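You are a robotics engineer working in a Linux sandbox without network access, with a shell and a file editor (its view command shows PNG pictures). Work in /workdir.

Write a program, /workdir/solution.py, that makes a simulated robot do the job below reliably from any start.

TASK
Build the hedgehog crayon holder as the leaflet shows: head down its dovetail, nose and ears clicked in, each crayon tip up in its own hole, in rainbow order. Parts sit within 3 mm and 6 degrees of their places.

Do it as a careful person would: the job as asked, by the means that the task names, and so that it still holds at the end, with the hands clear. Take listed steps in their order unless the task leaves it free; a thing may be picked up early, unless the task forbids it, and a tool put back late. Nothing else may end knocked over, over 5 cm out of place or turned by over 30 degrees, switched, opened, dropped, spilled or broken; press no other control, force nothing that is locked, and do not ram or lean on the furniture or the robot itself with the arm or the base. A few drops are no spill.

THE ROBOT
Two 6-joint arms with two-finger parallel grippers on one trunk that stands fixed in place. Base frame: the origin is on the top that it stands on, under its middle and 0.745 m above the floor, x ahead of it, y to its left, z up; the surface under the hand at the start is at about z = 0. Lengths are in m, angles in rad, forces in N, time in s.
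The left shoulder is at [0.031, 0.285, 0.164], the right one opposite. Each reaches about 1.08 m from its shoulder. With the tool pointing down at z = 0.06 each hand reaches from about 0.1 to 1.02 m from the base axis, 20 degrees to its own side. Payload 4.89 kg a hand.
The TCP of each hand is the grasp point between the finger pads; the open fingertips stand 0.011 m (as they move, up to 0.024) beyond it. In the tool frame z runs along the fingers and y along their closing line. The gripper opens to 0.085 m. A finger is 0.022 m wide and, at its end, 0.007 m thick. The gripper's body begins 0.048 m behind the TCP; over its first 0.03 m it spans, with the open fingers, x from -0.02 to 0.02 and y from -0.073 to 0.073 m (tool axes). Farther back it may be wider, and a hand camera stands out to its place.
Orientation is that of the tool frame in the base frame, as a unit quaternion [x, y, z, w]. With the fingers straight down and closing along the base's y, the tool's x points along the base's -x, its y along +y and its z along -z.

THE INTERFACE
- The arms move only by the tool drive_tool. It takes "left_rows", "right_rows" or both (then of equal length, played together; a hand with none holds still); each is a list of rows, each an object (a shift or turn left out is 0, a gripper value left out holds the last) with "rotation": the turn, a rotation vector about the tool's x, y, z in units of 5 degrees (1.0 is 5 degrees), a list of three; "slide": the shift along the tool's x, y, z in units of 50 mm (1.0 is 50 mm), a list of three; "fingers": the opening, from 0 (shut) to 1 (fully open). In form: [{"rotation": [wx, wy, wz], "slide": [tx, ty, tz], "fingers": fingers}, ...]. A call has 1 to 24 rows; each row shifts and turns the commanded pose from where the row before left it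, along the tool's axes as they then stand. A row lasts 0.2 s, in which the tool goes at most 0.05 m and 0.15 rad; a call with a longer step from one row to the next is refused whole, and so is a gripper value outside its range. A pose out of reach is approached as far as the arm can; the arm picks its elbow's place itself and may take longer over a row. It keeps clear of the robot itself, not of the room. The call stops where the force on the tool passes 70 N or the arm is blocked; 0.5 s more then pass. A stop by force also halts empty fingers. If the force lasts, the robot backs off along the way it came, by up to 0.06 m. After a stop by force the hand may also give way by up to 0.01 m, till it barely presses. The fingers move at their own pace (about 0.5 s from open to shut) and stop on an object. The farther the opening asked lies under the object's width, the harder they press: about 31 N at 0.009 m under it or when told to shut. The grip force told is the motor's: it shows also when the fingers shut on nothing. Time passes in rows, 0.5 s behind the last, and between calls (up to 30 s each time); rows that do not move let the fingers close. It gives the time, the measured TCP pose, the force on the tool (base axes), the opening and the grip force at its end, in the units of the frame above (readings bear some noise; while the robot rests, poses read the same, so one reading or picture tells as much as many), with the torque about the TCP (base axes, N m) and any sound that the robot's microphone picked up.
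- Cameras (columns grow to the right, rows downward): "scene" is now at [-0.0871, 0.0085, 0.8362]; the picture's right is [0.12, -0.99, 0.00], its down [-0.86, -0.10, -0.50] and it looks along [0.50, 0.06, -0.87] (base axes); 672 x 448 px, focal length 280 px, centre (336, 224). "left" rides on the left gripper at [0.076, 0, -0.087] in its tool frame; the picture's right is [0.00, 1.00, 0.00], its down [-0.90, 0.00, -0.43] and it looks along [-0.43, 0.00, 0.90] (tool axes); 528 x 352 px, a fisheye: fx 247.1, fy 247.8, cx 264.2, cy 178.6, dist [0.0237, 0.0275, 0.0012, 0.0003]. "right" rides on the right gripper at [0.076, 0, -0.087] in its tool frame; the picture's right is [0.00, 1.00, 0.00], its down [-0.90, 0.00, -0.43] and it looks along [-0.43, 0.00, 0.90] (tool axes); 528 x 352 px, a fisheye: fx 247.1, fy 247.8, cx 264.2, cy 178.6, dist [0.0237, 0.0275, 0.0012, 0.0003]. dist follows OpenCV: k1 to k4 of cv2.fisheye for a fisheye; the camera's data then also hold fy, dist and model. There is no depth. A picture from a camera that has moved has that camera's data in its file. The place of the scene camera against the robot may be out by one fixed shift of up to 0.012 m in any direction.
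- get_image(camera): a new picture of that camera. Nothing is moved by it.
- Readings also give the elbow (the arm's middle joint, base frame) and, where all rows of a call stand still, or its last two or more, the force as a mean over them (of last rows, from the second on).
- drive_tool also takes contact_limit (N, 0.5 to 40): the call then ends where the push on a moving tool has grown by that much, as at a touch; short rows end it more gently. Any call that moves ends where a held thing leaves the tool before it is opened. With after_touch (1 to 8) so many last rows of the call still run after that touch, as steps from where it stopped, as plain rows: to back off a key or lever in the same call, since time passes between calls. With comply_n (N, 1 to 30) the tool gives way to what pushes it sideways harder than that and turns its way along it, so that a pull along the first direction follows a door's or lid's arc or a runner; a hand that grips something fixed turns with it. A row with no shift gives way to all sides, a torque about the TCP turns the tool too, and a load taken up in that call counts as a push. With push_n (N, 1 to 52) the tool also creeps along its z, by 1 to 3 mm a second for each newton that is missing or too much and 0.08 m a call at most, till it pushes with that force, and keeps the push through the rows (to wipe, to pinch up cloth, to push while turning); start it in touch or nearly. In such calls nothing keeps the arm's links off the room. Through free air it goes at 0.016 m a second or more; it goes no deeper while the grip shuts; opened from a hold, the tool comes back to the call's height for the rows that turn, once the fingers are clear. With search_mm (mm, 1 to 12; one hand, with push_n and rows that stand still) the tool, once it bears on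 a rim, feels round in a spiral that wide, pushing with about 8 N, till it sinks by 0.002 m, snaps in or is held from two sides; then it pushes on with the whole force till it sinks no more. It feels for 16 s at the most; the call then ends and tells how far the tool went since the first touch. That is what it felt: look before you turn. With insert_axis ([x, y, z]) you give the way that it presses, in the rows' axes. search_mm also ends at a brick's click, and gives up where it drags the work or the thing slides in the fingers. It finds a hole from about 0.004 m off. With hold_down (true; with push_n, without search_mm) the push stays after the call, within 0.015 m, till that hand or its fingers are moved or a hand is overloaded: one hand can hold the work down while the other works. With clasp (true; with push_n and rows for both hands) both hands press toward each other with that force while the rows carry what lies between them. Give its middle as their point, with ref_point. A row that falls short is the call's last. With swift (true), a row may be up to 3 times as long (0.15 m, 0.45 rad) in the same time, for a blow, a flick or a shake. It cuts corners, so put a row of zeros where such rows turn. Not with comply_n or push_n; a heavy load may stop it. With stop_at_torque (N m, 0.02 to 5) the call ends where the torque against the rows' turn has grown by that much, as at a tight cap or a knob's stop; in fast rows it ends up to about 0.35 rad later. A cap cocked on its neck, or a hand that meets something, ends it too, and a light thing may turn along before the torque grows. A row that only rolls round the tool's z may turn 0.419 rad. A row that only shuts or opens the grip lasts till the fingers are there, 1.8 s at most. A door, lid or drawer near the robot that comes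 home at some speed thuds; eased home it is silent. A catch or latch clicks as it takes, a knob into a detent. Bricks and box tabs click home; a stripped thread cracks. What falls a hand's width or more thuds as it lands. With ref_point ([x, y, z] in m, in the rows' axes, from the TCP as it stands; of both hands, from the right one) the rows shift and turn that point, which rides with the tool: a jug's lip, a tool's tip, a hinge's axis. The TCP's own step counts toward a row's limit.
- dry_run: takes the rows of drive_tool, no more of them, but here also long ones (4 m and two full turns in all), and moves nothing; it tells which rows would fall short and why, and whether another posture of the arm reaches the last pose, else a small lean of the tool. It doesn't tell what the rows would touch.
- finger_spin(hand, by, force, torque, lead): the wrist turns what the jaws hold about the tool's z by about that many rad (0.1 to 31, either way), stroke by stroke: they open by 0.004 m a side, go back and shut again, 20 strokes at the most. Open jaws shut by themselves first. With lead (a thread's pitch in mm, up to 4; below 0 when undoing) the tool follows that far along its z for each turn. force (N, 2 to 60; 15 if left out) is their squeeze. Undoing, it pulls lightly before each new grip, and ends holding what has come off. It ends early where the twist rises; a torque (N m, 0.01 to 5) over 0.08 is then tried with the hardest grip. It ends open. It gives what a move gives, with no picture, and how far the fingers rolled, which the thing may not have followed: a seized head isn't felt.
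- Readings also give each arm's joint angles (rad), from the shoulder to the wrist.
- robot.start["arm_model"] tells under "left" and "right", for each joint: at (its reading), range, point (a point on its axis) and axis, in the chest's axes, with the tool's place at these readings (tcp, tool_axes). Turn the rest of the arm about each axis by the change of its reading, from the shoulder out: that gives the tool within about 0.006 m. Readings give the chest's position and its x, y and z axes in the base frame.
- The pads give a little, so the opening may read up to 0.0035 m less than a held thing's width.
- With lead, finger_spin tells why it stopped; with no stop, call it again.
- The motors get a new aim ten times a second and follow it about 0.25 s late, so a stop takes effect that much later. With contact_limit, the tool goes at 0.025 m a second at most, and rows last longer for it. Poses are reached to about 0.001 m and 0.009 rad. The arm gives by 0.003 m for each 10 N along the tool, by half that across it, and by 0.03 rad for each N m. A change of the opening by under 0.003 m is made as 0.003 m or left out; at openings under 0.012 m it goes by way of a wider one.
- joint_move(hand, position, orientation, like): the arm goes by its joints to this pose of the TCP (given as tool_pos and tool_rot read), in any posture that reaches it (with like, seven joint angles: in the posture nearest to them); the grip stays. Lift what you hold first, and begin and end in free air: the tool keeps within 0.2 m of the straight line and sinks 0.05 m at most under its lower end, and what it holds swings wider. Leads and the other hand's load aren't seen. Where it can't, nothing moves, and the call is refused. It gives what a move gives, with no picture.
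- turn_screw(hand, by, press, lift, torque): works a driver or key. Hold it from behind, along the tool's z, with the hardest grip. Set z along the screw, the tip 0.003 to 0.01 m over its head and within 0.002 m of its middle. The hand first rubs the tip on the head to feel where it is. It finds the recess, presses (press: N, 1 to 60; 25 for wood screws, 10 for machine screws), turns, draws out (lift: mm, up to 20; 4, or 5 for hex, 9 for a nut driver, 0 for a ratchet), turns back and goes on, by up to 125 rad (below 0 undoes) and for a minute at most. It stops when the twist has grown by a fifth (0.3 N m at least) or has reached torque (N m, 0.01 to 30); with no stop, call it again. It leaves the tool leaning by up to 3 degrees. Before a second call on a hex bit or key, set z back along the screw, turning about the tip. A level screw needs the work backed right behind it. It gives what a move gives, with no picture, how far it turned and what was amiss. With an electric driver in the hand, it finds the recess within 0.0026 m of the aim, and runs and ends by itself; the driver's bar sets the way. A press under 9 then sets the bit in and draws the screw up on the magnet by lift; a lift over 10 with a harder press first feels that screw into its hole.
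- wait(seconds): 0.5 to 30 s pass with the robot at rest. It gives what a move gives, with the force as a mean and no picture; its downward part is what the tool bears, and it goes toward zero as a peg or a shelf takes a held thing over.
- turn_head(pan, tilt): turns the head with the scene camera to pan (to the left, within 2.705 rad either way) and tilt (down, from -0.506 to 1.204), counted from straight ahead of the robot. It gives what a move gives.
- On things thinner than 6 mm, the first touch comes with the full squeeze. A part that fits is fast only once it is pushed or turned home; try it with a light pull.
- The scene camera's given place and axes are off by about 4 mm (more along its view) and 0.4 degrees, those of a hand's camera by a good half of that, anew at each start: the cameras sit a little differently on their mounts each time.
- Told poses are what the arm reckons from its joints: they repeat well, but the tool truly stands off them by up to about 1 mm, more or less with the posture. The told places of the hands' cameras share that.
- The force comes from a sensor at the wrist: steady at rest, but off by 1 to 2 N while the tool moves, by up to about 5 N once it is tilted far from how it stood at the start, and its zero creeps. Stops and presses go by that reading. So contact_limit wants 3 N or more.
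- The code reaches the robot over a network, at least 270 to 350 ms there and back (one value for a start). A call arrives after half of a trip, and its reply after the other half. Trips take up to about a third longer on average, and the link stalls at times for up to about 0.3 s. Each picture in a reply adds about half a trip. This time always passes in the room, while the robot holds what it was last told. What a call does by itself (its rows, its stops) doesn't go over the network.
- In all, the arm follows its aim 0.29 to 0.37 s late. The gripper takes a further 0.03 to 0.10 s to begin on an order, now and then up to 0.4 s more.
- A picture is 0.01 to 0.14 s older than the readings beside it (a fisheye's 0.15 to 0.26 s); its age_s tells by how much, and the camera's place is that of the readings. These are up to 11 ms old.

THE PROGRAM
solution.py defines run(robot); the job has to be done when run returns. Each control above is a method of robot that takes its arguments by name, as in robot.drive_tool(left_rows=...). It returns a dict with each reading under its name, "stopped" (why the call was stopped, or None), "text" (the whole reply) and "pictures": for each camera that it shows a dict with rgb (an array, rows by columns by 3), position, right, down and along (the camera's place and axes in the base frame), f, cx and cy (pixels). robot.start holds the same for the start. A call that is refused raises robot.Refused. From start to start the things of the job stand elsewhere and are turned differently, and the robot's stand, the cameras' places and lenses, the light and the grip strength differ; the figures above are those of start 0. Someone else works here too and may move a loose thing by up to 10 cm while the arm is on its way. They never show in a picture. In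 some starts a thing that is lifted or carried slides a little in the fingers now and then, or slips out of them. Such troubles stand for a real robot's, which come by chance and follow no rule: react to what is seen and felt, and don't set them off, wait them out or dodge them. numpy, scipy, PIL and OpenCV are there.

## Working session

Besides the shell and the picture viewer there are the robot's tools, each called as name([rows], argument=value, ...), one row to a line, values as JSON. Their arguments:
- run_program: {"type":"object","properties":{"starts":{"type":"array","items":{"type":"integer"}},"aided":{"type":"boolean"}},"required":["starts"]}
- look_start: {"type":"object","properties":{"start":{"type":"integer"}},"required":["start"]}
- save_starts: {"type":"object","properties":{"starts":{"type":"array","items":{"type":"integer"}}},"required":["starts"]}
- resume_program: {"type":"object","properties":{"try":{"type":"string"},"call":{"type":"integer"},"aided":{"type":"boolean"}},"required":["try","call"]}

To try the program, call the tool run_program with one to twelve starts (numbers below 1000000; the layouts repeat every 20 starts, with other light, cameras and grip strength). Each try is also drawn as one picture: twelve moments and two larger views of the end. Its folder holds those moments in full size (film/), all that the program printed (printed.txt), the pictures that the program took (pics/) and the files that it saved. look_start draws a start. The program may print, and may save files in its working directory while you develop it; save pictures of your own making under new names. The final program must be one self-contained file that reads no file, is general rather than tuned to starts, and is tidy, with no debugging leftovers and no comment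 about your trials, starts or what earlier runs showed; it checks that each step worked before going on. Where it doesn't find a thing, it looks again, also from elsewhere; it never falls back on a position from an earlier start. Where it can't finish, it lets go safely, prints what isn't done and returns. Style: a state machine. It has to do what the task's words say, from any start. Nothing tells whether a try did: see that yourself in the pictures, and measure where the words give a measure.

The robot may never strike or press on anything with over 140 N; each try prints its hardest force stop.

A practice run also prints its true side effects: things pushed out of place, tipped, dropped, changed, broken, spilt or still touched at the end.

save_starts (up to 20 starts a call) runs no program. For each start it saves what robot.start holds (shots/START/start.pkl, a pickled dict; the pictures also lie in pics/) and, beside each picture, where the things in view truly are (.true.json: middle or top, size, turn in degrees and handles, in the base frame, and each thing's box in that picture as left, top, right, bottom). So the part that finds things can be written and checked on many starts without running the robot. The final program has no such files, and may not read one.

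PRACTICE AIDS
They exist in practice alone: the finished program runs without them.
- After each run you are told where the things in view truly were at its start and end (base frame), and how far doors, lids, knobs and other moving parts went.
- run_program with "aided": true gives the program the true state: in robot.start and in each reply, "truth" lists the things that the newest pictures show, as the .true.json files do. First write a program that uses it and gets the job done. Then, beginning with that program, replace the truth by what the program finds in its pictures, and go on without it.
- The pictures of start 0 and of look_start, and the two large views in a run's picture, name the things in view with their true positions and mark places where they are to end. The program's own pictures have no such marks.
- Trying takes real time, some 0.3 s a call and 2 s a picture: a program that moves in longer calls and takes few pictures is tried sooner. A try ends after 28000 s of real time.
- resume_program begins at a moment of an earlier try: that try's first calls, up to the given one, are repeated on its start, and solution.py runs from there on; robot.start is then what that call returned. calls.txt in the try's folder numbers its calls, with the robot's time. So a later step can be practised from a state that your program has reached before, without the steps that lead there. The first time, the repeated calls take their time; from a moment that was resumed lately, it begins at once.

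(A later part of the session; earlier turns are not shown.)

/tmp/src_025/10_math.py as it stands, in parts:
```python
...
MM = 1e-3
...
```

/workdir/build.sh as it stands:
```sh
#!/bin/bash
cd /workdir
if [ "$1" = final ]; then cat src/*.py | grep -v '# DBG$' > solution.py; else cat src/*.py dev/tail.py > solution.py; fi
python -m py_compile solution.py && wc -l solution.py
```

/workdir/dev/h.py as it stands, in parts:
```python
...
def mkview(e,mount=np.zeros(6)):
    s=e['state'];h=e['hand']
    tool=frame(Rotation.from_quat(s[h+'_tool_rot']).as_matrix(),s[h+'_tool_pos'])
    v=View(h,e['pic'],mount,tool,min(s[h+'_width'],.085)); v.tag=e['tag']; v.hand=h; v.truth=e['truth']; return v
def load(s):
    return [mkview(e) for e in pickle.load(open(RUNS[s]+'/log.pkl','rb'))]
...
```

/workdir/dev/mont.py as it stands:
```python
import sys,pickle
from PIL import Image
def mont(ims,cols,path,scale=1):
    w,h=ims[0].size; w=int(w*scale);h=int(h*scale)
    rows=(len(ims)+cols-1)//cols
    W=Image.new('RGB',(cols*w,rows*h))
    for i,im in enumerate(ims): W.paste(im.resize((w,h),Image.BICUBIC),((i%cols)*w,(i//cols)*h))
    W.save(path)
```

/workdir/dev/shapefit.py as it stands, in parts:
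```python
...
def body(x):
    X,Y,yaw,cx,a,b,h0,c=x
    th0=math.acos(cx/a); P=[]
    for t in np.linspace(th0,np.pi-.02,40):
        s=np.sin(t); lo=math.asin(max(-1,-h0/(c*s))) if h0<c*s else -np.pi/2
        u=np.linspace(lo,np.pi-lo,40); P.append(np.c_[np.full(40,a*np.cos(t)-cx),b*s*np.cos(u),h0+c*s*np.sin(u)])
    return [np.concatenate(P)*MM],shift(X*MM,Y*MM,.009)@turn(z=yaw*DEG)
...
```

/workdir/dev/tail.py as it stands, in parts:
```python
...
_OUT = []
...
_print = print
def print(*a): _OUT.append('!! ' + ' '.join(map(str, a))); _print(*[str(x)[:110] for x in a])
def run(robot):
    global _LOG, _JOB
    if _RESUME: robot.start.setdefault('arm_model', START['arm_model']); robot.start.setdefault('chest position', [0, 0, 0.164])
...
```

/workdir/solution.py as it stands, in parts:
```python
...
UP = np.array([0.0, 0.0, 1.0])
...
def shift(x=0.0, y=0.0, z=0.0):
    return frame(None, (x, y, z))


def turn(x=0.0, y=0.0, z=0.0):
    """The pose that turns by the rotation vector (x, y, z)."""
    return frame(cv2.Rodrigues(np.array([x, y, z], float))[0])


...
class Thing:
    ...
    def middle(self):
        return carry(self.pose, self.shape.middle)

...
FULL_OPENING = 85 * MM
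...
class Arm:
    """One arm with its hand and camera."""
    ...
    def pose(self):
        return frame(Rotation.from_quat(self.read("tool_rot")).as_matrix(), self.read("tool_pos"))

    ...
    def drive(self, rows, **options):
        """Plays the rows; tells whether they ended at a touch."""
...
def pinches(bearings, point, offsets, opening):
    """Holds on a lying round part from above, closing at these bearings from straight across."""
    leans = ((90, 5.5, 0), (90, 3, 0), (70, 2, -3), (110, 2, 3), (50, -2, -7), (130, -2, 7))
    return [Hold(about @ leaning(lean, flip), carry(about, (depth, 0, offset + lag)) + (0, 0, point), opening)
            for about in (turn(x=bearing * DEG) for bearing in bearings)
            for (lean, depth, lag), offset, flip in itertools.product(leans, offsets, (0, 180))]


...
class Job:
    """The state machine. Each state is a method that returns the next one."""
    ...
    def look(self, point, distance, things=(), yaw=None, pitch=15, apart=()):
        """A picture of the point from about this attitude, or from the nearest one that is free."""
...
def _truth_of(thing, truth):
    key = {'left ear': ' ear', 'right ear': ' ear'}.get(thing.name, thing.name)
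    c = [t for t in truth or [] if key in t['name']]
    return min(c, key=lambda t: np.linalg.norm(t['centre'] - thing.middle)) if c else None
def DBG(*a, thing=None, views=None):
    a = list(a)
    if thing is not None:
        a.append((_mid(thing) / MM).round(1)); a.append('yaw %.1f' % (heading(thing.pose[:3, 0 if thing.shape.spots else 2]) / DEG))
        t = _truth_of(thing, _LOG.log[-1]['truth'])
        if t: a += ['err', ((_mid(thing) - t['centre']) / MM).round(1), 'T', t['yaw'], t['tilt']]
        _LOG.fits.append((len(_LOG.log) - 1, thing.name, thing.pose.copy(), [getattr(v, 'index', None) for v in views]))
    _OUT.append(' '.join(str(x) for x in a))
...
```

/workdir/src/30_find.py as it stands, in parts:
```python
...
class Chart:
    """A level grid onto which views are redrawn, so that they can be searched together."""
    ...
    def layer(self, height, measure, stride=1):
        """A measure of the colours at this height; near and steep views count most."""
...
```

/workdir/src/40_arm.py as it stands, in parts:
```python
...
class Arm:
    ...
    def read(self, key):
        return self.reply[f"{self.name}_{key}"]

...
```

View /workdir/v/a.png

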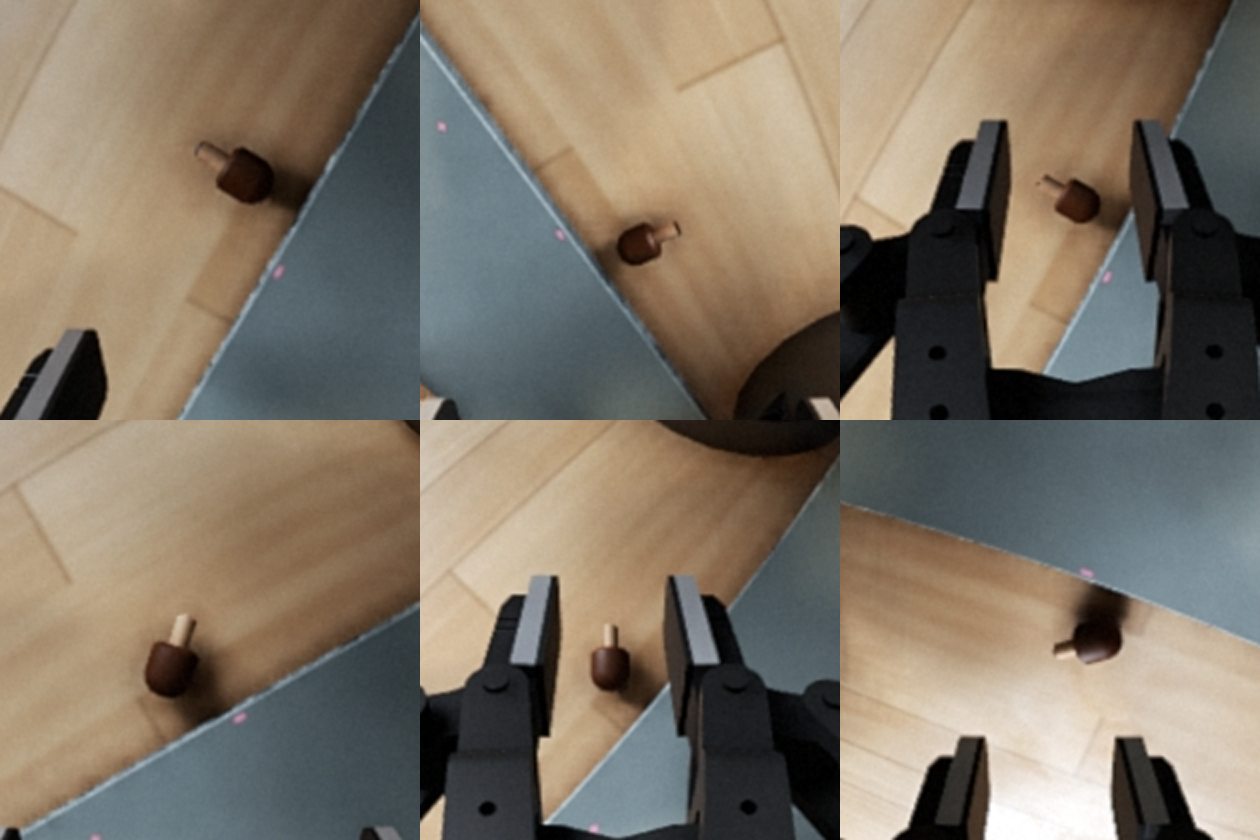

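View /workdir/shots/11/pics/000_scene.png

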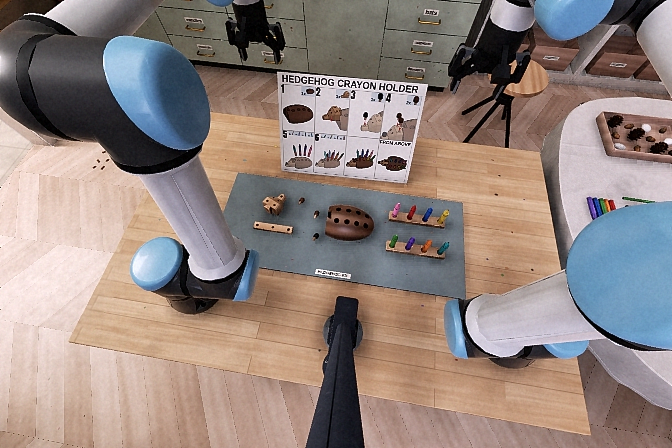

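```bash
cd /workdir && cat > dev/o11.py <<'EOF'
exec(open('/workdir/dev/h.py').read())
ims = []
for run in sys.argv[1:]:
    L = pickle.load(open(glob.glob('runs/%s*' % run)[0] + '/log.pkl', 'rb'))
    V = [mkview(e, e['mount']) for e in L if e['state'][e['hand'] + '_tool_pos'][2] > 0.2 and e['grasp'] is None][-60:]
    Chart.CELL = 3 * MM
    c = Chart([(v, v.free) for v in V], (0.4, 0), np.array([0.6, 0.95]))
    im = np.dstack([c.layer(0.0, lambda x: x[..., k]) / (c.layer(0.0, lambda x: x[..., k] * 0 + 1) + 1e-6) for k in range(3)])
    im = np.ascontiguousarray(im[::-1, ::-1].clip(0, 255).astype(np.uint8))
    for x in np.arange(0, 1, .2):
        for y in np.arange(-.8, .81, .2): cv2.circle(im, (int((.95 - y) / .003), int((1 - x) / .003)), 2, (255, 0, 0), -1)
    ims.append(im)
cv2.imwrite('/workdir/v/b.png', np.hstack(ims)[..., ::-1])
EOF
python dev/o11.py 026_start31 025_start27
```

```text
(no output)
```

View /workdir/v/b.png

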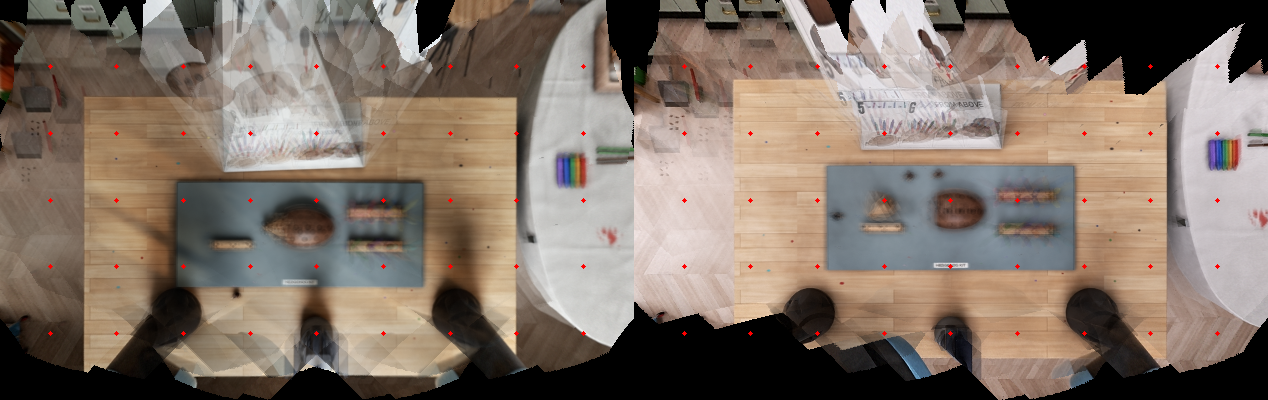

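```bash
cd /workdir && for d in runs/025_* runs/026_*; do awk -v d=$(basename $d) '/^-- take/{n++} /left the tool|slipped/{printf " SLIP@%d", n} /in hand/{s=$0; gsub(/[\[\]]/," ",s); split(s,a," "); m=sqrt(a[3]^2+a[4]^2+a[5]^2); r=sqrt(a[6]^2+a[7]^2+a[8]^2); if(m>2.6||r>1.5) printf " slide@%d(%.1fmm %.1fdeg)", n, m, r} /has been moved|not seen where/{if(!x++) printf " unseen@%d", n} BEGIN{printf d":"} END{print " lifts", n}' $d/dbg.txt; done; python dev/s.py 026_start38 | cut -c1-200
```

```text
025_start21: slide@2(6.3mm 3.7deg) lifts 14
025_start22: unseen@0 lifts 15
025_start23: unseen@10 lifts 10
025_start24: lifts 16
025_start25: lifts 17
025_start27: SLIP@1 SLIP@1 lifts 1
025_start28: slide@1(2.1mm 1.9deg) slide@12(2.7mm 0.5deg) lifts 16
025_start30: lifts 14
025_start32: lifts 14
025_start33: SLIP@6 SLIP@6 unseen@9 slide@16(4.6mm 1.4deg) slide@19(5.1mm 1.0deg) lifts 19
025_start35: SLIP@5 SLIP@5 lifts 16
025_start39: lifts 14
026_start20: slide@14(3.9mm 1.0deg) lifts 14
026_start23: unseen@0 lifts 7
026_start26: slide@2(5.7mm 3.2deg) lifts 15
026_start27: SLIP@4 SLIP@4 lifts 15
026_start29: lifts 13
026_start31: unseen@1 slide@2(4.5mm 3.0deg) SLIP@7 SLIP@7 lifts 13
026_start34: lifts 13
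026_start36: unseen@6 SLIP@7 SLIP@7 lifts 18
026_start37: unseen@3 lifts 3
026_start38: slide@15(2.7mm 0.9deg) lifts 15
== 026_start38
  head left 217 #96 | SURVEY CALIBRATE i l p(-1.2,0.1,8.0) P12 v
  nose left 344 #154 | i SET_ASIDE i l w9.4>6.8 p(-0.5,0.1,1.9) P20s v
  left ear left 484 #215 | i SET_ASIDE i l w9.0>6.1 p(0.2,0.2,6.0) P20s v
  right ear right 670 #285 | i SET_ASIDE i l w7.7>5.1 p(-0.3,-0.1,4.2) P20s v
  pink right 703 #302 | l p(0.3,0.9,2.0) v
  purple right 737 #319 | l p(-0.4,-0.2,2.1) v
  blue right 776 #337 | l w21.8>19.8 p(-0.3,0.2,2.4) v
  teal right 835 #365 | i l p(-0.1,-0.1,1.4) v
  green right 868 #382 | l hand[-1.6, -0.56, -0.32][0.1, 0.6, -0.0] p(0.2,-0.1,0.8) v
  yellow right 903 #399 | l p(0.8,0.5,1.7) v
  orange right 939 #416 | l p(0.3,0.3,1.4) v
  red right 976 #433 | l hand[-2.39, -1.13, -0.64][-0.3, 0.8, -0.0] p(0.3,-0.3,0.1) v
   REVIEW <The hedgehog is built.@#433> cpu 62 calls 447
```

```bash
cd /workdir && cat > dev/m_pinch.py <<'EOF'

# ---- test mode: oblique pinches
import random
_rng = random.Random()
def _choose(self):
    if getattr(self, 'trial', None) and self.trial[-1] == 'inspecting':
        self.trial[-1] = 'go'; return self.plan
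    self.count = getattr(self, 'count', 0) + 1; self.due = self.head; self.due.tries = 0
    if self.count > 16: return None
    if self.count == 1: _rng.seed(float(self.body.pose[0, 3]))
    self.part = _rng.choice([p for p in self.pegs if p.pose is not None and abs(p.middle[2] - .016) < .003]); self.part.leeway = None
    b = _rng.choice([90, 90, 90, 60, -60, 30, -30, 75]); off = _rng.choice([0, 6, -6]); k = _rng.choice([0, 0, 1, 2, 3, 4, 5]); slow = _rng.choice([0, 1])
    self.part.moving_holds = pinches([b], 2.5 if abs(b) > 40 else 3, (off,), 33 if abs(b) > 40 else 26)[2 * k:2 * k + 2]
    self.trial = [b, off, k, slow, 'inspecting']; DBG('TRIAL', *self.trial[:4], self.part.name)
    return self.inspect
Job.choose = _choose
Job.NEIGHBOURHOOD = 0.0
Job.TRIES = 99
def _set_opening(self, width):
    if width == 0 and _JOB.trial[3]:
        self.drive([{'fingers': w / FULL_OPENING} for w in np.arange(self.width - 3 * MM, 12 * MM, -3 * MM) for _ in (0, 1)])
    self.drive([{"fingers": width / FULL_OPENING}])
Arm.set_opening = _set_opening
_survey = Job.survey
def _survey2(self):
    if not hasattr(self, 'trial'): return _survey(self)
    self.trial[-1] = 'failed'
    self.look(self.part.middle * (1, 1, 0), 0.3)
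    t = _truth_of(self.part, _LOG.log[-1]['truth'])
    self.part.pose = shift(*t['centre']) @ turn(y=math.pi / 2) @ shift(z=-.005) if t else None
    return self.choose
Job.survey = _survey2
EOF
./build.sh && cat dev/m_pinch.py >> solution.py
```

```text
1723 solution.py
```

run_program(starts=[0,1,8,9,14], aided=true)

```text
start 0: the program ran to its end; ended at 213 s after 96 calls; force stops 0; side effects: none; picture: runs/027_start0/film.png
truly, at the start (base frame, m): hedgehog head middle [0.389, 0.122, 0.029], turned 57.0 degrees; red jumbo crayon middle [0.41, -0.202, 0.053], turned -90.0 degrees; orange jumbo crayon middle [0.31, -0.248, 0.053], turned -90.0 degrees; yellow jumbo crayon middle [0.41, -0.294, 0.053], turned -90.0 degrees; green jumbo crayon middle [0.31, -0.156, 0.053], turned -90.0 degrees; teal jumbo crayon middle [0.31, -0.294, 0.053], turned -90.0 degrees; blue jumbo crayon middle [0.41, -0.248, 0.053], turned -90.0 degrees; purple jumbo crayon middle [0.31, -0.202, 0.053], turned -90.0 degrees; pink jumbo crayon middle [0.41, -0.156, 0.053], turned -90.0 degrees; hedgehog nose middle [0.305, 0.341, 0.016], turned 93.0 degrees; hedgehog ear middle [0.313, 0.114, 0.016], turned 139.0 degrees; hedgehog ear middle [0.48, 0.18, 0.016], turned -58.0 degrees; hedgehog leaflet middle [0.638, 0.0, 0.133], turned -89.0 degrees; hedgehog body middle [0.365, -0.029, 0.038], turned -90.0 degrees
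truly, at the end (base frame, m): hedgehog head middle [0.389, 0.122, 0.029], turned 57.0 degrees; red jumbo crayon middle [0.41, -0.202, 0.053], turned -90.0 degrees; orange jumbo crayon middle [0.31, -0.248, 0.053], turned -90.0 degrees; yellow jumbo crayon middle [0.41, -0.294, 0.053], turned -90.0 degrees; green jumbo crayon middle [0.31, -0.156, 0.053], turned -90.0 degrees; teal jumbo crayon middle [0.31, -0.294, 0.053], turned -90.0 degrees; blue jumbo crayon middle [0.41, -0.248, 0.053], turned -90.0 degrees; purple jumbo crayon middle [0.31, -0.202, 0.053], turned -90.0 degrees; pink jumbo crayon middle [0.41, -0.156, 0.053], turned -90.0 degrees; hedgehog nose middle [0.305, 0.341, 0.016], turned 93.0 degrees; hedgehog ear middle [0.263, 0.084, 0.016], turned -15.0 degrees; hedgehog ear middle [0.48, 0.18, 0.016], turned -58.0 degrees
look from
nose: there is no free place to look from
nose: there is no free place to look from
nose: there is no free place to look from
nose: there is no free place to look from
nose: there is no free place to look from
nose: there is no free place to look from
nose: there is no free place to look from
nose: there is no free place to look from
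nose: there is no free place to look from
nose: there is no free place to look from
nose: there is no free place to look from
nose: there is no free place to look from
nose: there is no free place to look from
nose: there is no free place to look from
nose: there is no free place to look from
nose: there is no free place to look from
nose: there is no free place to look from
nose: there is no free place to look from
nose: there is no free place to look from
nose: there is no free place to look from
nose: there is no free place to look from
nose: there is no free place to look from
nose: there is no free place to look from
nose: there is no free place to look from
nose: there is no free place to look from
nose: there is no free place to look from
nose: there is no free place to look from
nose: there is no free place to look from
nose: there is no free place to look from
nose: there is no free place to look from
nose: there is no free place to look from
nose: there is no free place to look from
nose: there is no free place to look from
nose: there is no free place to look from
nose: there is no free place to look from
nose: there is no free place to look from
nose: there is no free place to look from
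nose: there is no free place to look from
nose: there is no free place to look from
nose: there is no free place to look from
nose: there is no free place to look from
nose: there is no free place to look from
nose: there is no free place to look from
nose: there is no free place to look from
nose: there is no free place to look from
nose: there is no free place to look from
nose: there is no free place to look from
nose: there is no free place to look from
nose: there is no free place to look from
nose: there is no free place to look from
nose: there is no free place to look from
nose: there is no free place to look from
nose: there is no free place to look from
nose: there is no free place to look from
nose: there is no free place to look from
nose: there is no free place to look from
nose: there is no free place to look from
Not done: head, nose, left ear, right ear, pink, purple, blue, teal, green, yellow, orange, red

start 1: the program ran to its end; ended at 205 s after 95 calls; force stops 0; side effects: none; picture: runs/027_start1/film.png
truly, at the start (base frame, m): hedgehog head middle [0.324, 0.201, 0.029], turned -40.0 degrees; red jumbo crayon middle [0.36, -0.202, 0.053], turned -90.0 degrees; orange jumbo crayon middle [0.26, -0.248, 0.053], turned -90.0 degrees; yellow jumbo crayon middle [0.36, -0.294, 0.053], turned -90.0 degrees; green jumbo crayon middle [0.26, -0.156, 0.053], turned -90.0 degrees; teal jumbo crayon middle [0.26, -0.294, 0.053], turned -90.0 degrees; blue jumbo crayon middle [0.36, -0.248, 0.053], turned -90.0 degrees; purple jumbo crayon middle [0.26, -0.202, 0.053], turned -90.0 degrees; pink jumbo crayon middle [0.36, -0.156, 0.053], turned -90.0 degrees; hedgehog nose middle [0.255, 0.28, 0.016], turned -171.0 degrees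; hedgehog ear middle [0.447, 0.001, 0.016], turned -110.0 degrees; hedgehog ear middle [0.325, 0.113, 0.016], turned -155.0 degrees; hedgehog leaflet middle [0.585, 0.0, 0.133], turned -90.0 degrees; hedgehog body middle [0.315, -0.029, 0.038], turned -90.0 degrees
truly, at the end (base frame, m): hedgehog head middle [0.324, 0.201, 0.029], turned -40.0 degrees; red jumbo crayon middle [0.36, -0.202, 0.053], turned -90.0 degrees; orange jumbo crayon middle [0.26, -0.248, 0.053], turned -90.0 degrees; yellow jumbo crayon middle [0.36, -0.294, 0.053], turned -90.0 degrees; green jumbo crayon middle [0.26, -0.156, 0.053], turned -90.0 degrees; teal jumbo crayon middle [0.26, -0.294, 0.053], turned -90.0 degrees; blue jumbo crayon middle [0.36, -0.248, 0.053], turned -90.0 degrees; purple jumbo crayon middle [0.26, -0.202, 0.053], turned -90.0 degrees; pink jumbo crayon middle [0.36, -0.156, 0.053], turned -90.0 degrees; hedgehog nose middle [0.255, 0.28, 0.016], turned -171.0 degrees; hedgehog ear middle [0.446, 0.004, 0.017], turned 30.0 degrees; hedgehog ear middle [0.325, 0.113, 0.016], turned -155.0 degrees
k from
right ear: there is no free place to look from
right ear: there is no free place to look from
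right ear: there is no free place to look from
right ear: there is no free place to look from
right ear: there is no free place to look from
right ear: there is no free place to look from
right ear: there is no free place to look from
right ear: there is no free place to look from
right ear: there is no free place to look from
right ear: there is no free place to look from
right ear: there is no free place to look from
right ear: there is no free place to look from
right ear: there is no free place to look from
right ear: there is no free place to look from
right ear: there is no free place to look from
right ear: there is no free place to look from
right ear: there is no free place to look from
right ear: there is no free place to look from
right ear: there is no free place to look from
right ear: there is no free place to look from
right ear: there is no free place to look from
right ear: there is no free place to look from
right ear: there is no free place to look from
right ear: there is no free place to look from
right ear: there is no free place to look from
right ear: there is no free place to look from
right ear: there is no free place to look from
right ear: there is no free place to look from
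right ear: there is no free place to look from
right ear: there is no free place to look from
right ear: there is no free place to look from
right ear: there is no free place to look from
right ear: there is no free place to look from
right ear: there is no free place to look from
right ear: there is no free place to look from
right ear: there is no free place to look from
right ear: there is no free place to look from
right ear: there is no free place to look from
right ear: there is no free place to look from
right ear: there is no free place to look from
right ear: there is no free place to look from
right ear: there is no free place to look from
right ear: there is no free place to look from
right ear: there is no free place to look from
right ear: there is no free place to look from
right ear: there is no free place to look from
right ear: there is no free place to look from
right ear: there is no free place to look from
right ear: there is no free place to look from
right ear: there is no free place to look from
right ear: there is no free place to look from
Not done: head, nose, left ear, right ear, pink, purple, blue, teal, green, yellow, orange, red

start 8: the program ran to its end; ended at 225 s after 98 calls; force stops 0; side effects: none; picture: runs/027_start8/film.png
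truly, at the start (base frame, m): hedgehog head middle [0.332, 0.25, 0.029], turned 69.0 degrees; red jumbo crayon middle [0.36, -0.102, 0.053], turned -90.0 degrees; orange jumbo crayon middle [0.26, -0.148, 0.053], turned -90.0 degrees; yellow jumbo crayon middle [0.36, -0.194, 0.053], turned -90.0 degrees; green jumbo crayon middle [0.26, -0.056, 0.053], turned -90.0 degrees; teal jumbo crayon middle [0.26, -0.194, 0.053], turned -90.0 degrees; blue jumbo crayon middle [0.36, -0.148, 0.053], turned -90.0 degrees; purple jumbo crayon middle [0.26, -0.102, 0.053], turned -90.0 degrees; pink jumbo crayon middle [0.36, -0.056, 0.053], turned -90.0 degrees; hedgehog nose middle [0.316, 0.335, 0.016], turned -138.0 degrees; hedgehog ear middle [0.398, 0.163, 0.016], turned 52.0 degrees; hedgehog ear middle [0.448, 0.144, 0.016], turned 166.0 degrees; hedgehog leaflet middle [0.592, 0.065, 0.133], turned -91.0 degrees; hedgehog body middle [0.315, 0.072, 0.038], turned -90.0 degrees
truly, at the end (base frame, m): hedgehog head middle [0.332, 0.25, 0.029], turned 69.0 degrees; red jumbo crayon middle [0.36, -0.102, 0.053], turned -90.0 degrees; orange jumbo crayon middle [0.26, -0.148, 0.053], turned -90.0 degrees; yellow jumbo crayon middle [0.36, -0.194, 0.053], turned -90.0 degrees; green jumbo crayon middle [0.26, -0.056, 0.053], turned -90.0 degrees; teal jumbo crayon middle [0.26, -0.194, 0.053], turned -90.0 degrees; blue jumbo crayon middle [0.36, -0.148, 0.053], turned -90.0 degrees; purple jumbo crayon middle [0.26, -0.102, 0.053], turned -90.0 degrees; pink jumbo crayon middle [0.36, -0.056, 0.053], turned -90.0 degrees; hedgehog nose middle [0.35, 0.361, 0.016], turned -47.0 degrees; hedgehog ear middle [0.398, 0.163, 0.016], turned 52.0 degrees; hedgehog ear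 middle [0.448, 0.144, 0.016], turned 166.0 degrees
look from
nose: there is no free place to look from
nose: there is no free place to look from
nose: there is no free place to look from
nose: there is no free place to look from
nose: there is no free place to look from
nose: there is no free place to look from
nose: there is no free place to look from
nose: there is no free place to look from
nose: there is no free place to look from
nose: there is no free place to look from
nose: there is no free place to look from
nose: there is no free place to look from
nose: there is no free place to look from
nose: there is no free place to look from
nose: there is no free place to look from
nose: there is no free place to look from
nose: there is no free place to look from
nose: there is no free place to look from
nose: there is no free place to look from
nose: there is no free place to look from
nose: there is no free place to look from
nose: there is no free place to look from
nose: there is no free place to look from
nose: there is no free place to look from
nose: there is no free place to look from
nose: there is no free place to look from
nose: there is no free place to look from
nose: there is no free place to look from
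nose: there is no free place to look from
nose: there is no free place to look from
nose: there is no free place to look from
nose: there is no free place to look from
nose: there is no free place to look from
nose: there is no free place to look from
nose: there is no free place to look from
nose: there is no free place to look from
nose: there is no free place to look from
nose: there is no free place to look from
nose: there is no free place to look from
nose: there is no free place to look from
nose: there is no free place to look from
nose: there is no free place to look from
nose: there is no free place to look from
nose: there is no free place to look from
nose: there is no free place to look from
nose: there is no free place to look from
nose: there is no free place to look from
nose: there is no free place to look from
nose: there is no free place to look from
nose: there is no free place to look from
nose: there is no free place to look from
nose: there is no free place to look from
nose: there is no free place to look from
nose: there is no free place to look from
nose: there is no free place to look from
nose: there is no free place to look from
nose: there is no free place to look from
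Not done: head, nose, left ear, right ear, pink, purple, blue, teal, green, yellow, orange, red

start 9: the program ran to its end; ended at 168 s after 74 calls; force stops 0; side effects: none; picture: runs/027_start9/film.png
truly, at the start (base frame, m): hedgehog head middle [0.401, 0.141, 0.029], turned -125.0 degrees; red jumbo crayon middle [0.41, -0.202, 0.053], turned -90.0 degrees; orange jumbo crayon middle [0.31, -0.248, 0.053], turned -90.0 degrees; yellow jumbo crayon middle [0.41, -0.294, 0.053], turned -90.0 degrees; green jumbo crayon middle [0.31, -0.156, 0.053], turned -90.0 degrees; teal jumbo crayon middle [0.31, -0.294, 0.053], turned -90.0 degrees; blue jumbo crayon middle [0.41, -0.248, 0.053], turned -90.0 degrees; purple jumbo crayon middle [0.31, -0.202, 0.053], turned -90.0 degrees; pink jumbo crayon middle [0.41, -0.156, 0.053], turned -90.0 degrees; hedgehog nose middle [0.328, 0.314, 0.016], turned 179.0 degrees; hedgehog ear middle [0.448, 0.033, 0.016], turned -63.0 degrees; hedgehog ear middle [0.535, 0.082, 0.011], turned -107.0 degrees; hedgehog leaflet middle [0.639, -0.03, 0.133], turned -89.0 degrees; hedgehog body middle [0.365, -0.029, 0.038], turned -90.0 degrees; hedgehog kit board middle [0.345, 0.0, 0.013], turned -90.0 degrees
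truly, at the end (base frame, m): hedgehog head middle [0.401, 0.141, 0.029], turned -125.0 degrees; red jumbo crayon middle [0.41, -0.202, 0.053], turned -90.0 degrees; orange jumbo crayon middle [0.31, -0.248, 0.053], turned -90.0 degrees; yellow jumbo crayon middle [0.41, -0.294, 0.053], turned -90.0 degrees; green jumbo crayon middle [0.31, -0.156, 0.053], turned -90.0 degrees; teal jumbo crayon middle [0.31, -0.294, 0.053], turned -90.0 degrees; blue jumbo crayon middle [0.41, -0.248, 0.053], turned -90.0 degrees; purple jumbo crayon middle [0.31, -0.202, 0.053], turned -90.0 degrees; pink jumbo crayon middle [0.41, -0.156, 0.053], turned -90.0 degrees; hedgehog nose middle [0.328, 0.314, 0.016], turned 179.0 degrees; hedgehog ear middle [0.448, 0.033, 0.016], turned -63.0 degrees; hedgehog ear middle [0.535, 0.082, 0.011], turned -107.0 degrees
o look from
left ear: there is no free place to look from
left ear: there is no free place to look from
left ear: there is no free place to look from
left ear: there is no free place to look from
left ear: there is no free place to look from
left ear: there is no free place to look from
left ear: there is no free place to look from
left ear: there is no free place to look from
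left ear: there is no free place to look from
left ear: there is no free place to look from
left ear: there is no free place to look from
left ear: there is no free place to look from
left ear: there is no free place to look from
left ear: there is no free place to look from
left ear: there is no free place to look from
left ear: there is no free place to look from
left ear: there is no free place to look from
left ear: there is no free place to look from
left ear: there is no free place to look from
left ear: there is no free place to look from
left ear: there is no free place to look from
left ear: there is no free place to look from
left ear: there is no free place to look from
left ear: there is no free place to look from
left ear: there is no free place to look from
left ear: there is no free place to look from
left ear: there is no free place to look from
left ear: there is no free place to look from
left ear: there is no free place to look from
left ear: there is no free place to look from
left ear: there is no free place to look from
left ear: there is no free place to look from
left ear: there is no free place to look from
left ear: there is no free place to look from
left ear: there is no free place to look from
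left ear: there is no free place to look from
left ear: there is no free place to look from
left ear: there is no free place to look from
left ear: there is no free place to look from
left ear: there is no free place to look from
left ear: there is no free place to look from
left ear: there is no free place to look from
left ear: there is no free place to look from
left ear: there is no free place to look from
left ear: there is no free place to look from
left ear: there is no free place to look from
left ear: there is no free place to look from
left ear: there is no free place to look from
left ear: there is no free place to look from
left ear: there is no free place to look from
left ear: there is no free place to look from
left ear: there is no free place to look from
Not done: head, nose, left ear, right ear, pink, purple, blue, teal, green, yellow, orange, red

start 14: the program ran to its end; ended at 199 s after 94 calls; force stops 0; side effects: none; picture: runs/027_start14/film.png
truly, at the start (base frame, m): hedgehog head middle [0.419, -0.043, 0.029], turned 84.0 degrees; red jumbo crayon middle [0.36, -0.152, 0.053], turned -90.0 degrees; orange jumbo crayon middle [0.26, -0.198, 0.053], turned -90.0 degrees; yellow jumbo crayon middle [0.36, -0.244, 0.053], turned -90.0 degrees; green jumbo crayon middle [0.26, -0.106, 0.053], turned -90.0 degrees; teal jumbo crayon middle [0.26, -0.244, 0.053], turned -90.0 degrees; blue jumbo crayon middle [0.36, -0.198, 0.053], turned -90.0 degrees; purple jumbo crayon middle [0.26, -0.152, 0.053], turned -90.0 degrees; pink jumbo crayon middle [0.36, -0.106, 0.053], turned -90.0 degrees; hedgehog nose middle [0.256, 0.326, 0.016], turned -75.0 degrees; hedgehog ear middle [0.403, 0.227, 0.016], turned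 67.0 degrees; hedgehog ear middle [0.427, 0.14, 0.016], turned 86.0 degrees; hedgehog leaflet middle [0.591, 0.114, 0.133], turned -89.0 degrees; hedgehog body middle [0.315, 0.021, 0.038], turned -90.0 degrees; hedgehog kit board middle [0.295, 0.05, 0.013], turned -90.0 degrees
truly, at the end (base frame, m): hedgehog head middle [0.419, -0.043, 0.029], turned 84.0 degrees; red jumbo crayon middle [0.36, -0.152, 0.053], turned -90.0 degrees; orange jumbo crayon middle [0.26, -0.198, 0.053], turned -90.0 degrees; yellow jumbo crayon middle [0.36, -0.244, 0.053], turned -90.0 degrees; green jumbo crayon middle [0.26, -0.106, 0.053], turned -90.0 degrees; teal jumbo crayon middle [0.26, -0.244, 0.053], turned -90.0 degrees; blue jumbo crayon middle [0.36, -0.198, 0.053], turned -90.0 degrees; purple jumbo crayon middle [0.26, -0.152, 0.053], turned -90.0 degrees; pink jumbo crayon middle [0.36, -0.106, 0.053], turned -90.0 degrees; hedgehog nose middle [0.256, 0.326, 0.016], turned -75.0 degrees; hedgehog ear middle [0.396, 0.318, 0.017], turned -116.0 degrees; hedgehog ear middle [0.405, 0.136, 0.016], turned -18.0 degrees
k from
right ear: there is no free place to look from
right ear: there is no free place to look from
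right ear: there is no free place to look from
right ear: there is no free place to look from
right ear: there is no free place to look from
right ear: there is no free place to look from
right ear: there is no free place to look from
right ear: there is no free place to look from
right ear: there is no free place to look from
right ear: there is no free place to look from
right ear: there is no free place to look from
right ear: there is no free place to look from
right ear: there is no free place to look from
right ear: there is no free place to look from
right ear: there is no free place to look from
right ear: there is no free place to look from
right ear: there is no free place to look from
right ear: there is no free place to look from
right ear: there is no free place to look from
right ear: there is no free place to look from
right ear: there is no free place to look from
right ear: there is no free place to look from
right ear: there is no free place to look from
right ear: there is no free place to look from
right ear: there is no free place to look from
right ear: there is no free place to look from
right ear: there is no free place to look from
right ear: there is no free place to look from
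right ear: there is no free place to look from
right ear: there is no free place to look from
right ear: there is no free place to look from
right ear: there is no free place to look from
right ear: there is no free place to look from
right ear: there is no free place to look from
right ear: there is no free place to look from
right ear: there is no free place to look from
right ear: there is no free place to look from
right ear: there is no free place to look from
right ear: there is no free place to look from
right ear: there is no free place to look from
right ear: there is no free place to look from
right ear: there is no free place to look from
right ear: there is no free place to look from
right ear: there is no free place to look from
right ear: there is no free place to look from
right ear: there is no free place to look from
right ear: there is no free place to look from
right ear: there is no free place to look from
right ear: there is no free place to look from
right ear: there is no free place to look from
right ear: there is no free place to look from
Not done: head, nose, left ear, right ear, pink, purple, blue, teal, green, yellow, orange, red
```

```bash
cd /workdir && python - <<'EOF'
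s=open('dev/tail.py').read()
s=s.replace("def print(*a): _OUT.append('!! ' + ' '.join(map(str, a))); _print(*[str(x)[:110] for x in a])",
"""def print(*a):
    _OUT.append('!! ' + ' '.join(map(str, a)))
    if a[0].startswith(('The hedgehog', 'Not done')): _print(a[0][:40], sum(l.startswith('!!') for l in _OUT) - 1, 'troubles')""")
open('dev/tail.py','w').write(s)
s=open('dev/m_pinch.py').read()
s=s.replace("self.look(self.part.middle * (1, 1, 0), 0.3)","self.look(self.part.middle * (1, 1, 0) + 0.1 * UP, 0.2, [self.part])").replace("Job.TRIES = 99","Job.TRIES = 5")
open('dev/m_pinch.py','w').write(s)
EOF
for d in runs/027*; do grep -E 'TRIAL|width|^!!' $d/dbg.txt | uniq | head -8 | cut -c1-70 | tr '\n' '|'; echo; done
./build.sh && cat dev/m_pinch.py >> solution.py
```

```text
TRIAL 30 6 0 1 left ear|  width 17.2 err [-0.38  0.07  0.18]|TRIAL -30 -6 5 0 nose|!! nose: there is no room to take hold of it|!! nose: there is no free place to look from|!! Not done: head, nose, left ear, right ear, pink, purple, blue, teal|
TRIAL 90 -6 5 1 right ear|!! right ear: the left hand was stopped: stopped in row 14 (left hand)|!! right ear: there is no free place to look from|!! Not done: head, nose, left ear, right ear, pink, purple, blue, teal|
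TRIAL 75 -6 0 0 right ear|  width 25.6 err [-0.5  -0.07  0.58]|TRIAL 90 6 5 1 right ear|!! right ear: there is no room to take hold of it|!! right ear: there is no free place to look from|!! Not done: head, nose, left ear, right ear, pink, purple, blue, teal|
TRIAL 90 6 1 0 nose|  width 25.8 err [-0.38 -0.54 -0.02]|TRIAL 90 6 3 0 nose|!! nose: there is no room to take hold of it|!! nose: there is no free place to look from|!! Not done: head, nose, left ear, right ear, pink, purple, blue, teal|
TRIAL 30 0 2 1 left ear|!! left ear: there is no room to take hold of it|!! left ear: there is no free place to look from|!! Not done: head, nose, left ear, right ear, pink, purple, blue, teal|
1725 solution.py
```

run_program(starts=[0,1,8,14], aided=true)

```text
start 0: the program ran to its end; ended at 182 s after 82 calls; force stops 0; side effects: none; picture: runs/028_start0/film.png
truly, at the start (base frame, m): hedgehog head middle [0.389, 0.122, 0.029], turned 57.0 degrees; red jumbo crayon middle [0.41, -0.202, 0.053], turned -90.0 degrees; orange jumbo crayon middle [0.31, -0.248, 0.053], turned -90.0 degrees; yellow jumbo crayon middle [0.41, -0.294, 0.053], turned -90.0 degrees; green jumbo crayon middle [0.31, -0.156, 0.053], turned -90.0 degrees; teal jumbo crayon middle [0.31, -0.294, 0.053], turned -90.0 degrees; blue jumbo crayon middle [0.41, -0.248, 0.053], turned -90.0 degrees; purple jumbo crayon middle [0.31, -0.202, 0.053], turned -90.0 degrees; pink jumbo crayon middle [0.41, -0.156, 0.053], turned -90.0 degrees; hedgehog nose middle [0.305, 0.341, 0.016], turned 93.0 degrees; hedgehog ear middle [0.313, 0.114, 0.016], turned 139.0 degrees; hedgehog ear middle [0.48, 0.18, 0.016], turned -58.0 degrees; hedgehog leaflet middle [0.638, 0.0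, 0.133], turned -89.0 degrees; hedgehog body middle [0.365, -0.029, 0.038], turned -90.0 degrees
truly, at the end (base frame, m): hedgehog head middle [0.389, 0.122, 0.029], turned 57.0 degrees; red jumbo crayon middle [0.41, -0.202, 0.053], turned -90.0 degrees; orange jumbo crayon middle [0.31, -0.248, 0.053], turned -90.0 degrees; yellow jumbo crayon middle [0.41, -0.294, 0.053], turned -90.0 degrees; green jumbo crayon middle [0.31, -0.156, 0.053], turned -90.0 degrees; teal jumbo crayon middle [0.31, -0.294, 0.053], turned -90.0 degrees; blue jumbo crayon middle [0.41, -0.248, 0.053], turned -90.0 degrees; purple jumbo crayon middle [0.31, -0.202, 0.053], turned -90.0 degrees; pink jumbo crayon middle [0.41, -0.156, 0.053], turned -90.0 degrees; hedgehog nose middle [0.305, 0.341, 0.016], turned 93.0 degrees; hedgehog ear middle [0.218, 0.112, 0.017], turned 146.0 degrees; hedgehog ear middle [0.48, 0.18, 0.016], turned -58.0 degrees; hedgehog kit board middle [0.345, 0.0, 0.013], turned -90.0 degrees; hedgehog body middle [0.365, -0.029, 0.038], turned -90.0 degrees; hedgehog leaflet middle [0.638, 0.0, 0.133], turned -89.0 degrees
  File "solution.py", line 1720, in run
    _JOB = Job(_LOG); _JOB.run()
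                      ~~~~~~~~^^
  File "solution.py", line 1051, in run
    state = state()
  File "solution.py", line 1753, in _survey2
    self.look(self.part.middle * (1, 1, 0) + 0.1 * UP, 0.2, [self.part])
              ^^^^^^^^^^^^^^^^
  File "solution.py", line 114, in middle
    return carry(self.pose, self.shape.middle)
  File "solution.py", line 50, in carry
    return np.asarray(points) @ pose[:3, :3].T + pose[:3, 3]
                                ~~~~^^^^^^^^
TypeError: 'NoneType' object is not subscriptable

start 1: the program ran to its end; ended at 684 s after 338 calls; force stops 0; side effects: none; picture: runs/028_start1/film.png
truly, at the start (base frame, m): hedgehog head middle [0.324, 0.201, 0.029], turned -40.0 degrees; red jumbo crayon middle [0.36, -0.202, 0.053], turned -90.0 degrees; orange jumbo crayon middle [0.26, -0.248, 0.053], turned -90.0 degrees; yellow jumbo crayon middle [0.36, -0.294, 0.053], turned -90.0 degrees; green jumbo crayon middle [0.26, -0.156, 0.053], turned -90.0 degrees; teal jumbo crayon middle [0.26, -0.294, 0.053], turned -90.0 degrees; blue jumbo crayon middle [0.36, -0.248, 0.053], turned -90.0 degrees; purple jumbo crayon middle [0.26, -0.202, 0.053], turned -90.0 degrees; pink jumbo crayon middle [0.36, -0.156, 0.053], turned -90.0 degrees; hedgehog nose middle [0.255, 0.28, 0.016], turned -171.0 degrees; hedgehog ear middle [0.447, 0.001, 0.016], turned -110.0 degrees; hedgehog ear middle [0.325, 0.113, 0.016], turned -155.0 degrees; hedgehog leaflet middle [0.585, 0.0, 0.133], turned -90.0 degrees; hedgehog body middle [0.315, -0.029, 0.038], turned -90.0 degrees
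truly, at the end (base frame, m): hedgehog head middle [0.324, 0.201, 0.029], turned -40.0 degrees; red jumbo crayon middle [0.36, -0.202, 0.053], turned -90.0 degrees; orange jumbo crayon middle [0.26, -0.248, 0.053], turned -90.0 degrees; yellow jumbo crayon middle [0.36, -0.294, 0.053], turned -90.0 degrees; green jumbo crayon middle [0.26, -0.156, 0.053], turned -90.0 degrees; teal jumbo crayon middle [0.26, -0.294, 0.053], turned -90.0 degrees; blue jumbo crayon middle [0.36, -0.248, 0.053], turned -90.0 degrees; purple jumbo crayon middle [0.26, -0.202, 0.053], turned -90.0 degrees; pink jumbo crayon middle [0.36, -0.156, 0.053], turned -90.0 degrees; hedgehog ear middle [0.41, 0.077, 0.017], turned -148.0 degrees; hedgehog ear middle [0.212, 0.076, 0.017], turned 180.0 degrees
Not done: head, nose, left ear, right ea 8 troubles

start 8: the program ran to its end; ended at 408 s after 206 calls; force stops 0; side effects: none; picture: runs/028_start8/film.png
truly, at the start (base frame, m): hedgehog head middle [0.332, 0.25, 0.029], turned 69.0 degrees; red jumbo crayon middle [0.36, -0.102, 0.053], turned -90.0 degrees; orange jumbo crayon middle [0.26, -0.148, 0.053], turned -90.0 degrees; yellow jumbo crayon middle [0.36, -0.194, 0.053], turned -90.0 degrees; green jumbo crayon middle [0.26, -0.056, 0.053], turned -90.0 degrees; teal jumbo crayon middle [0.26, -0.194, 0.053], turned -90.0 degrees; blue jumbo crayon middle [0.36, -0.148, 0.053], turned -90.0 degrees; purple jumbo crayon middle [0.26, -0.102, 0.053], turned -90.0 degrees; pink jumbo crayon middle [0.36, -0.056, 0.053], turned -90.0 degrees; hedgehog nose middle [0.316, 0.335, 0.016], turned -138.0 degrees; hedgehog ear middle [0.398, 0.163, 0.016], turned 52.0 degrees; hedgehog ear middle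 [0.448, 0.144, 0.016], turned 166.0 degrees; hedgehog leaflet middle [0.592, 0.065, 0.133], turned -91.0 degrees; hedgehog body middle [0.315, 0.072, 0.038], turned -90.0 degrees
truly, at the end (base frame, m): hedgehog head middle [0.332, 0.25, 0.029], turned 69.0 degrees; red jumbo crayon middle [0.36, -0.102, 0.053], turned -90.0 degrees; orange jumbo crayon middle [0.26, -0.148, 0.053], turned -90.0 degrees; yellow jumbo crayon middle [0.36, -0.194, 0.053], turned -90.0 degrees; green jumbo crayon middle [0.26, -0.056, 0.053], turned -90.0 degrees; teal jumbo crayon middle [0.26, -0.194, 0.053], turned -90.0 degrees; blue jumbo crayon middle [0.36, -0.148, 0.053], turned -90.0 degrees; purple jumbo crayon middle [0.26, -0.102, 0.053], turned -90.0 degrees; pink jumbo crayon middle [0.36, -0.056, 0.053], turned -90.0 degrees; hedgehog nose middle [0.35, 0.39, 0.016], turned -47.0 degrees; hedgehog ear middle [0.403, 0.216, 0.016], turned -14.0 degrees; hedgehog ear middle [0.403, 0.335, 0.016], turned -153.0 degrees; hedgehog body middle [0.315, 0.072, 0.038], turned -90.0 degrees; hedgehog leaflet middle [0.592, 0.065, 0.133], turned -91.0 degrees; hedgehog kit board middle [0.295, 0.1, 0.013], turned -90.0 degrees
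  File "solution.py", line 1720, in run
    _JOB = Job(_LOG); _JOB.run()
                      ~~~~~~~~^^
  File "solution.py", line 1051, in run
    state = state()
  File "solution.py", line 1753, in _survey2
    self.look(self.part.middle * (1, 1, 0) + 0.1 * UP, 0.2, [self.part])
              ^^^^^^^^^^^^^^^^
  File "solution.py", line 114, in middle
    return carry(self.pose, self.shape.middle)
  File "solution.py", line 50, in carry
    return np.asarray(points) @ pose[:3, :3].T + pose[:3, 3]
                                ~~~~^^^^^^^^
TypeError: 'NoneType' object is not subscriptable

start 14: the program ran to its end; ended at 156 s after 72 calls; force stops 0; side effects: none; picture: runs/028_start14/film.png
truly, at the start (base frame, m): hedgehog head middle [0.419, -0.043, 0.029], turned 84.0 degrees; red jumbo crayon middle [0.36, -0.152, 0.053], turned -90.0 degrees; orange jumbo crayon middle [0.26, -0.198, 0.053], turned -90.0 degrees; yellow jumbo crayon middle [0.36, -0.244, 0.053], turned -90.0 degrees; green jumbo crayon middle [0.26, -0.106, 0.053], turned -90.0 degrees; teal jumbo crayon middle [0.26, -0.244, 0.053], turned -90.0 degrees; blue jumbo crayon middle [0.36, -0.198, 0.053], turned -90.0 degrees; purple jumbo crayon middle [0.26, -0.152, 0.053], turned -90.0 degrees; pink jumbo crayon middle [0.36, -0.106, 0.053], turned -90.0 degrees; hedgehog nose middle [0.256, 0.326, 0.016], turned -75.0 degrees; hedgehog ear middle [0.403, 0.227, 0.016], turned 67.0 degrees; hedgehog ear middle [0.427, 0.14, 0.016], turned 86.0 degrees; hedgehog leaflet middle [0.591, 0.114, 0.133], turned -89.0 degrees; hedgehog body middle [0.315, 0.021, 0.038], turned -90.0 degrees; hedgehog kit board middle [0.295, 0.05, 0.013], turned -90.0 degrees
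truly, at the end (base frame, m): hedgehog head middle [0.419, -0.043, 0.029], turned 84.0 degrees; red jumbo crayon middle [0.36, -0.152, 0.053], turned -90.0 degrees; orange jumbo crayon middle [0.26, -0.198, 0.053], turned -90.0 degrees; yellow jumbo crayon middle [0.36, -0.244, 0.053], turned -90.0 degrees; green jumbo crayon middle [0.26, -0.106, 0.053], turned -90.0 degrees; teal jumbo crayon middle [0.26, -0.244, 0.053], turned -90.0 degrees; blue jumbo crayon middle [0.36, -0.198, 0.053], turned -90.0 degrees; purple jumbo crayon middle [0.26, -0.152, 0.053], turned -90.0 degrees; pink jumbo crayon middle [0.36, -0.106, 0.053], turned -90.0 degrees; hedgehog nose middle [0.33, 0.354, 0.017], turned -155.0 degrees; hedgehog ear middle [0.403, 0.227, 0.016], turned 67.0 degrees; hedgehog ear middle [0.427, 0.14, 0.016], turned 85.0 degrees; hedgehog kit board middle [0.295, 0.05, 0.013], turned -90.0 degrees; hedgehog body middle [0.315, 0.021, 0.038], turned -90.0 degrees; hedgehog leaflet middle [0.591, 0.114, 0.133], turned -89.0 degrees
  File "solution.py", line 1720, in run
    _JOB = Job(_LOG); _JOB.run()
                      ~~~~~~~~^^
  File "solution.py", line 1051, in run
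    state = state()
  File "solution.py", line 1753, in _survey2
    self.look(self.part.middle * (1, 1, 0) + 0.1 * UP, 0.2, [self.part])
              ^^^^^^^^^^^^^^^^
  File "solution.py", line 114, in middle
    return carry(self.pose, self.shape.middle)
  File "solution.py", line 50, in carry
    return np.asarray(points) @ pose[:3, :3].T + pose[:3, 3]
                                ~~~~^^^^^^^^
TypeError: 'NoneType' object is not subscriptable
```

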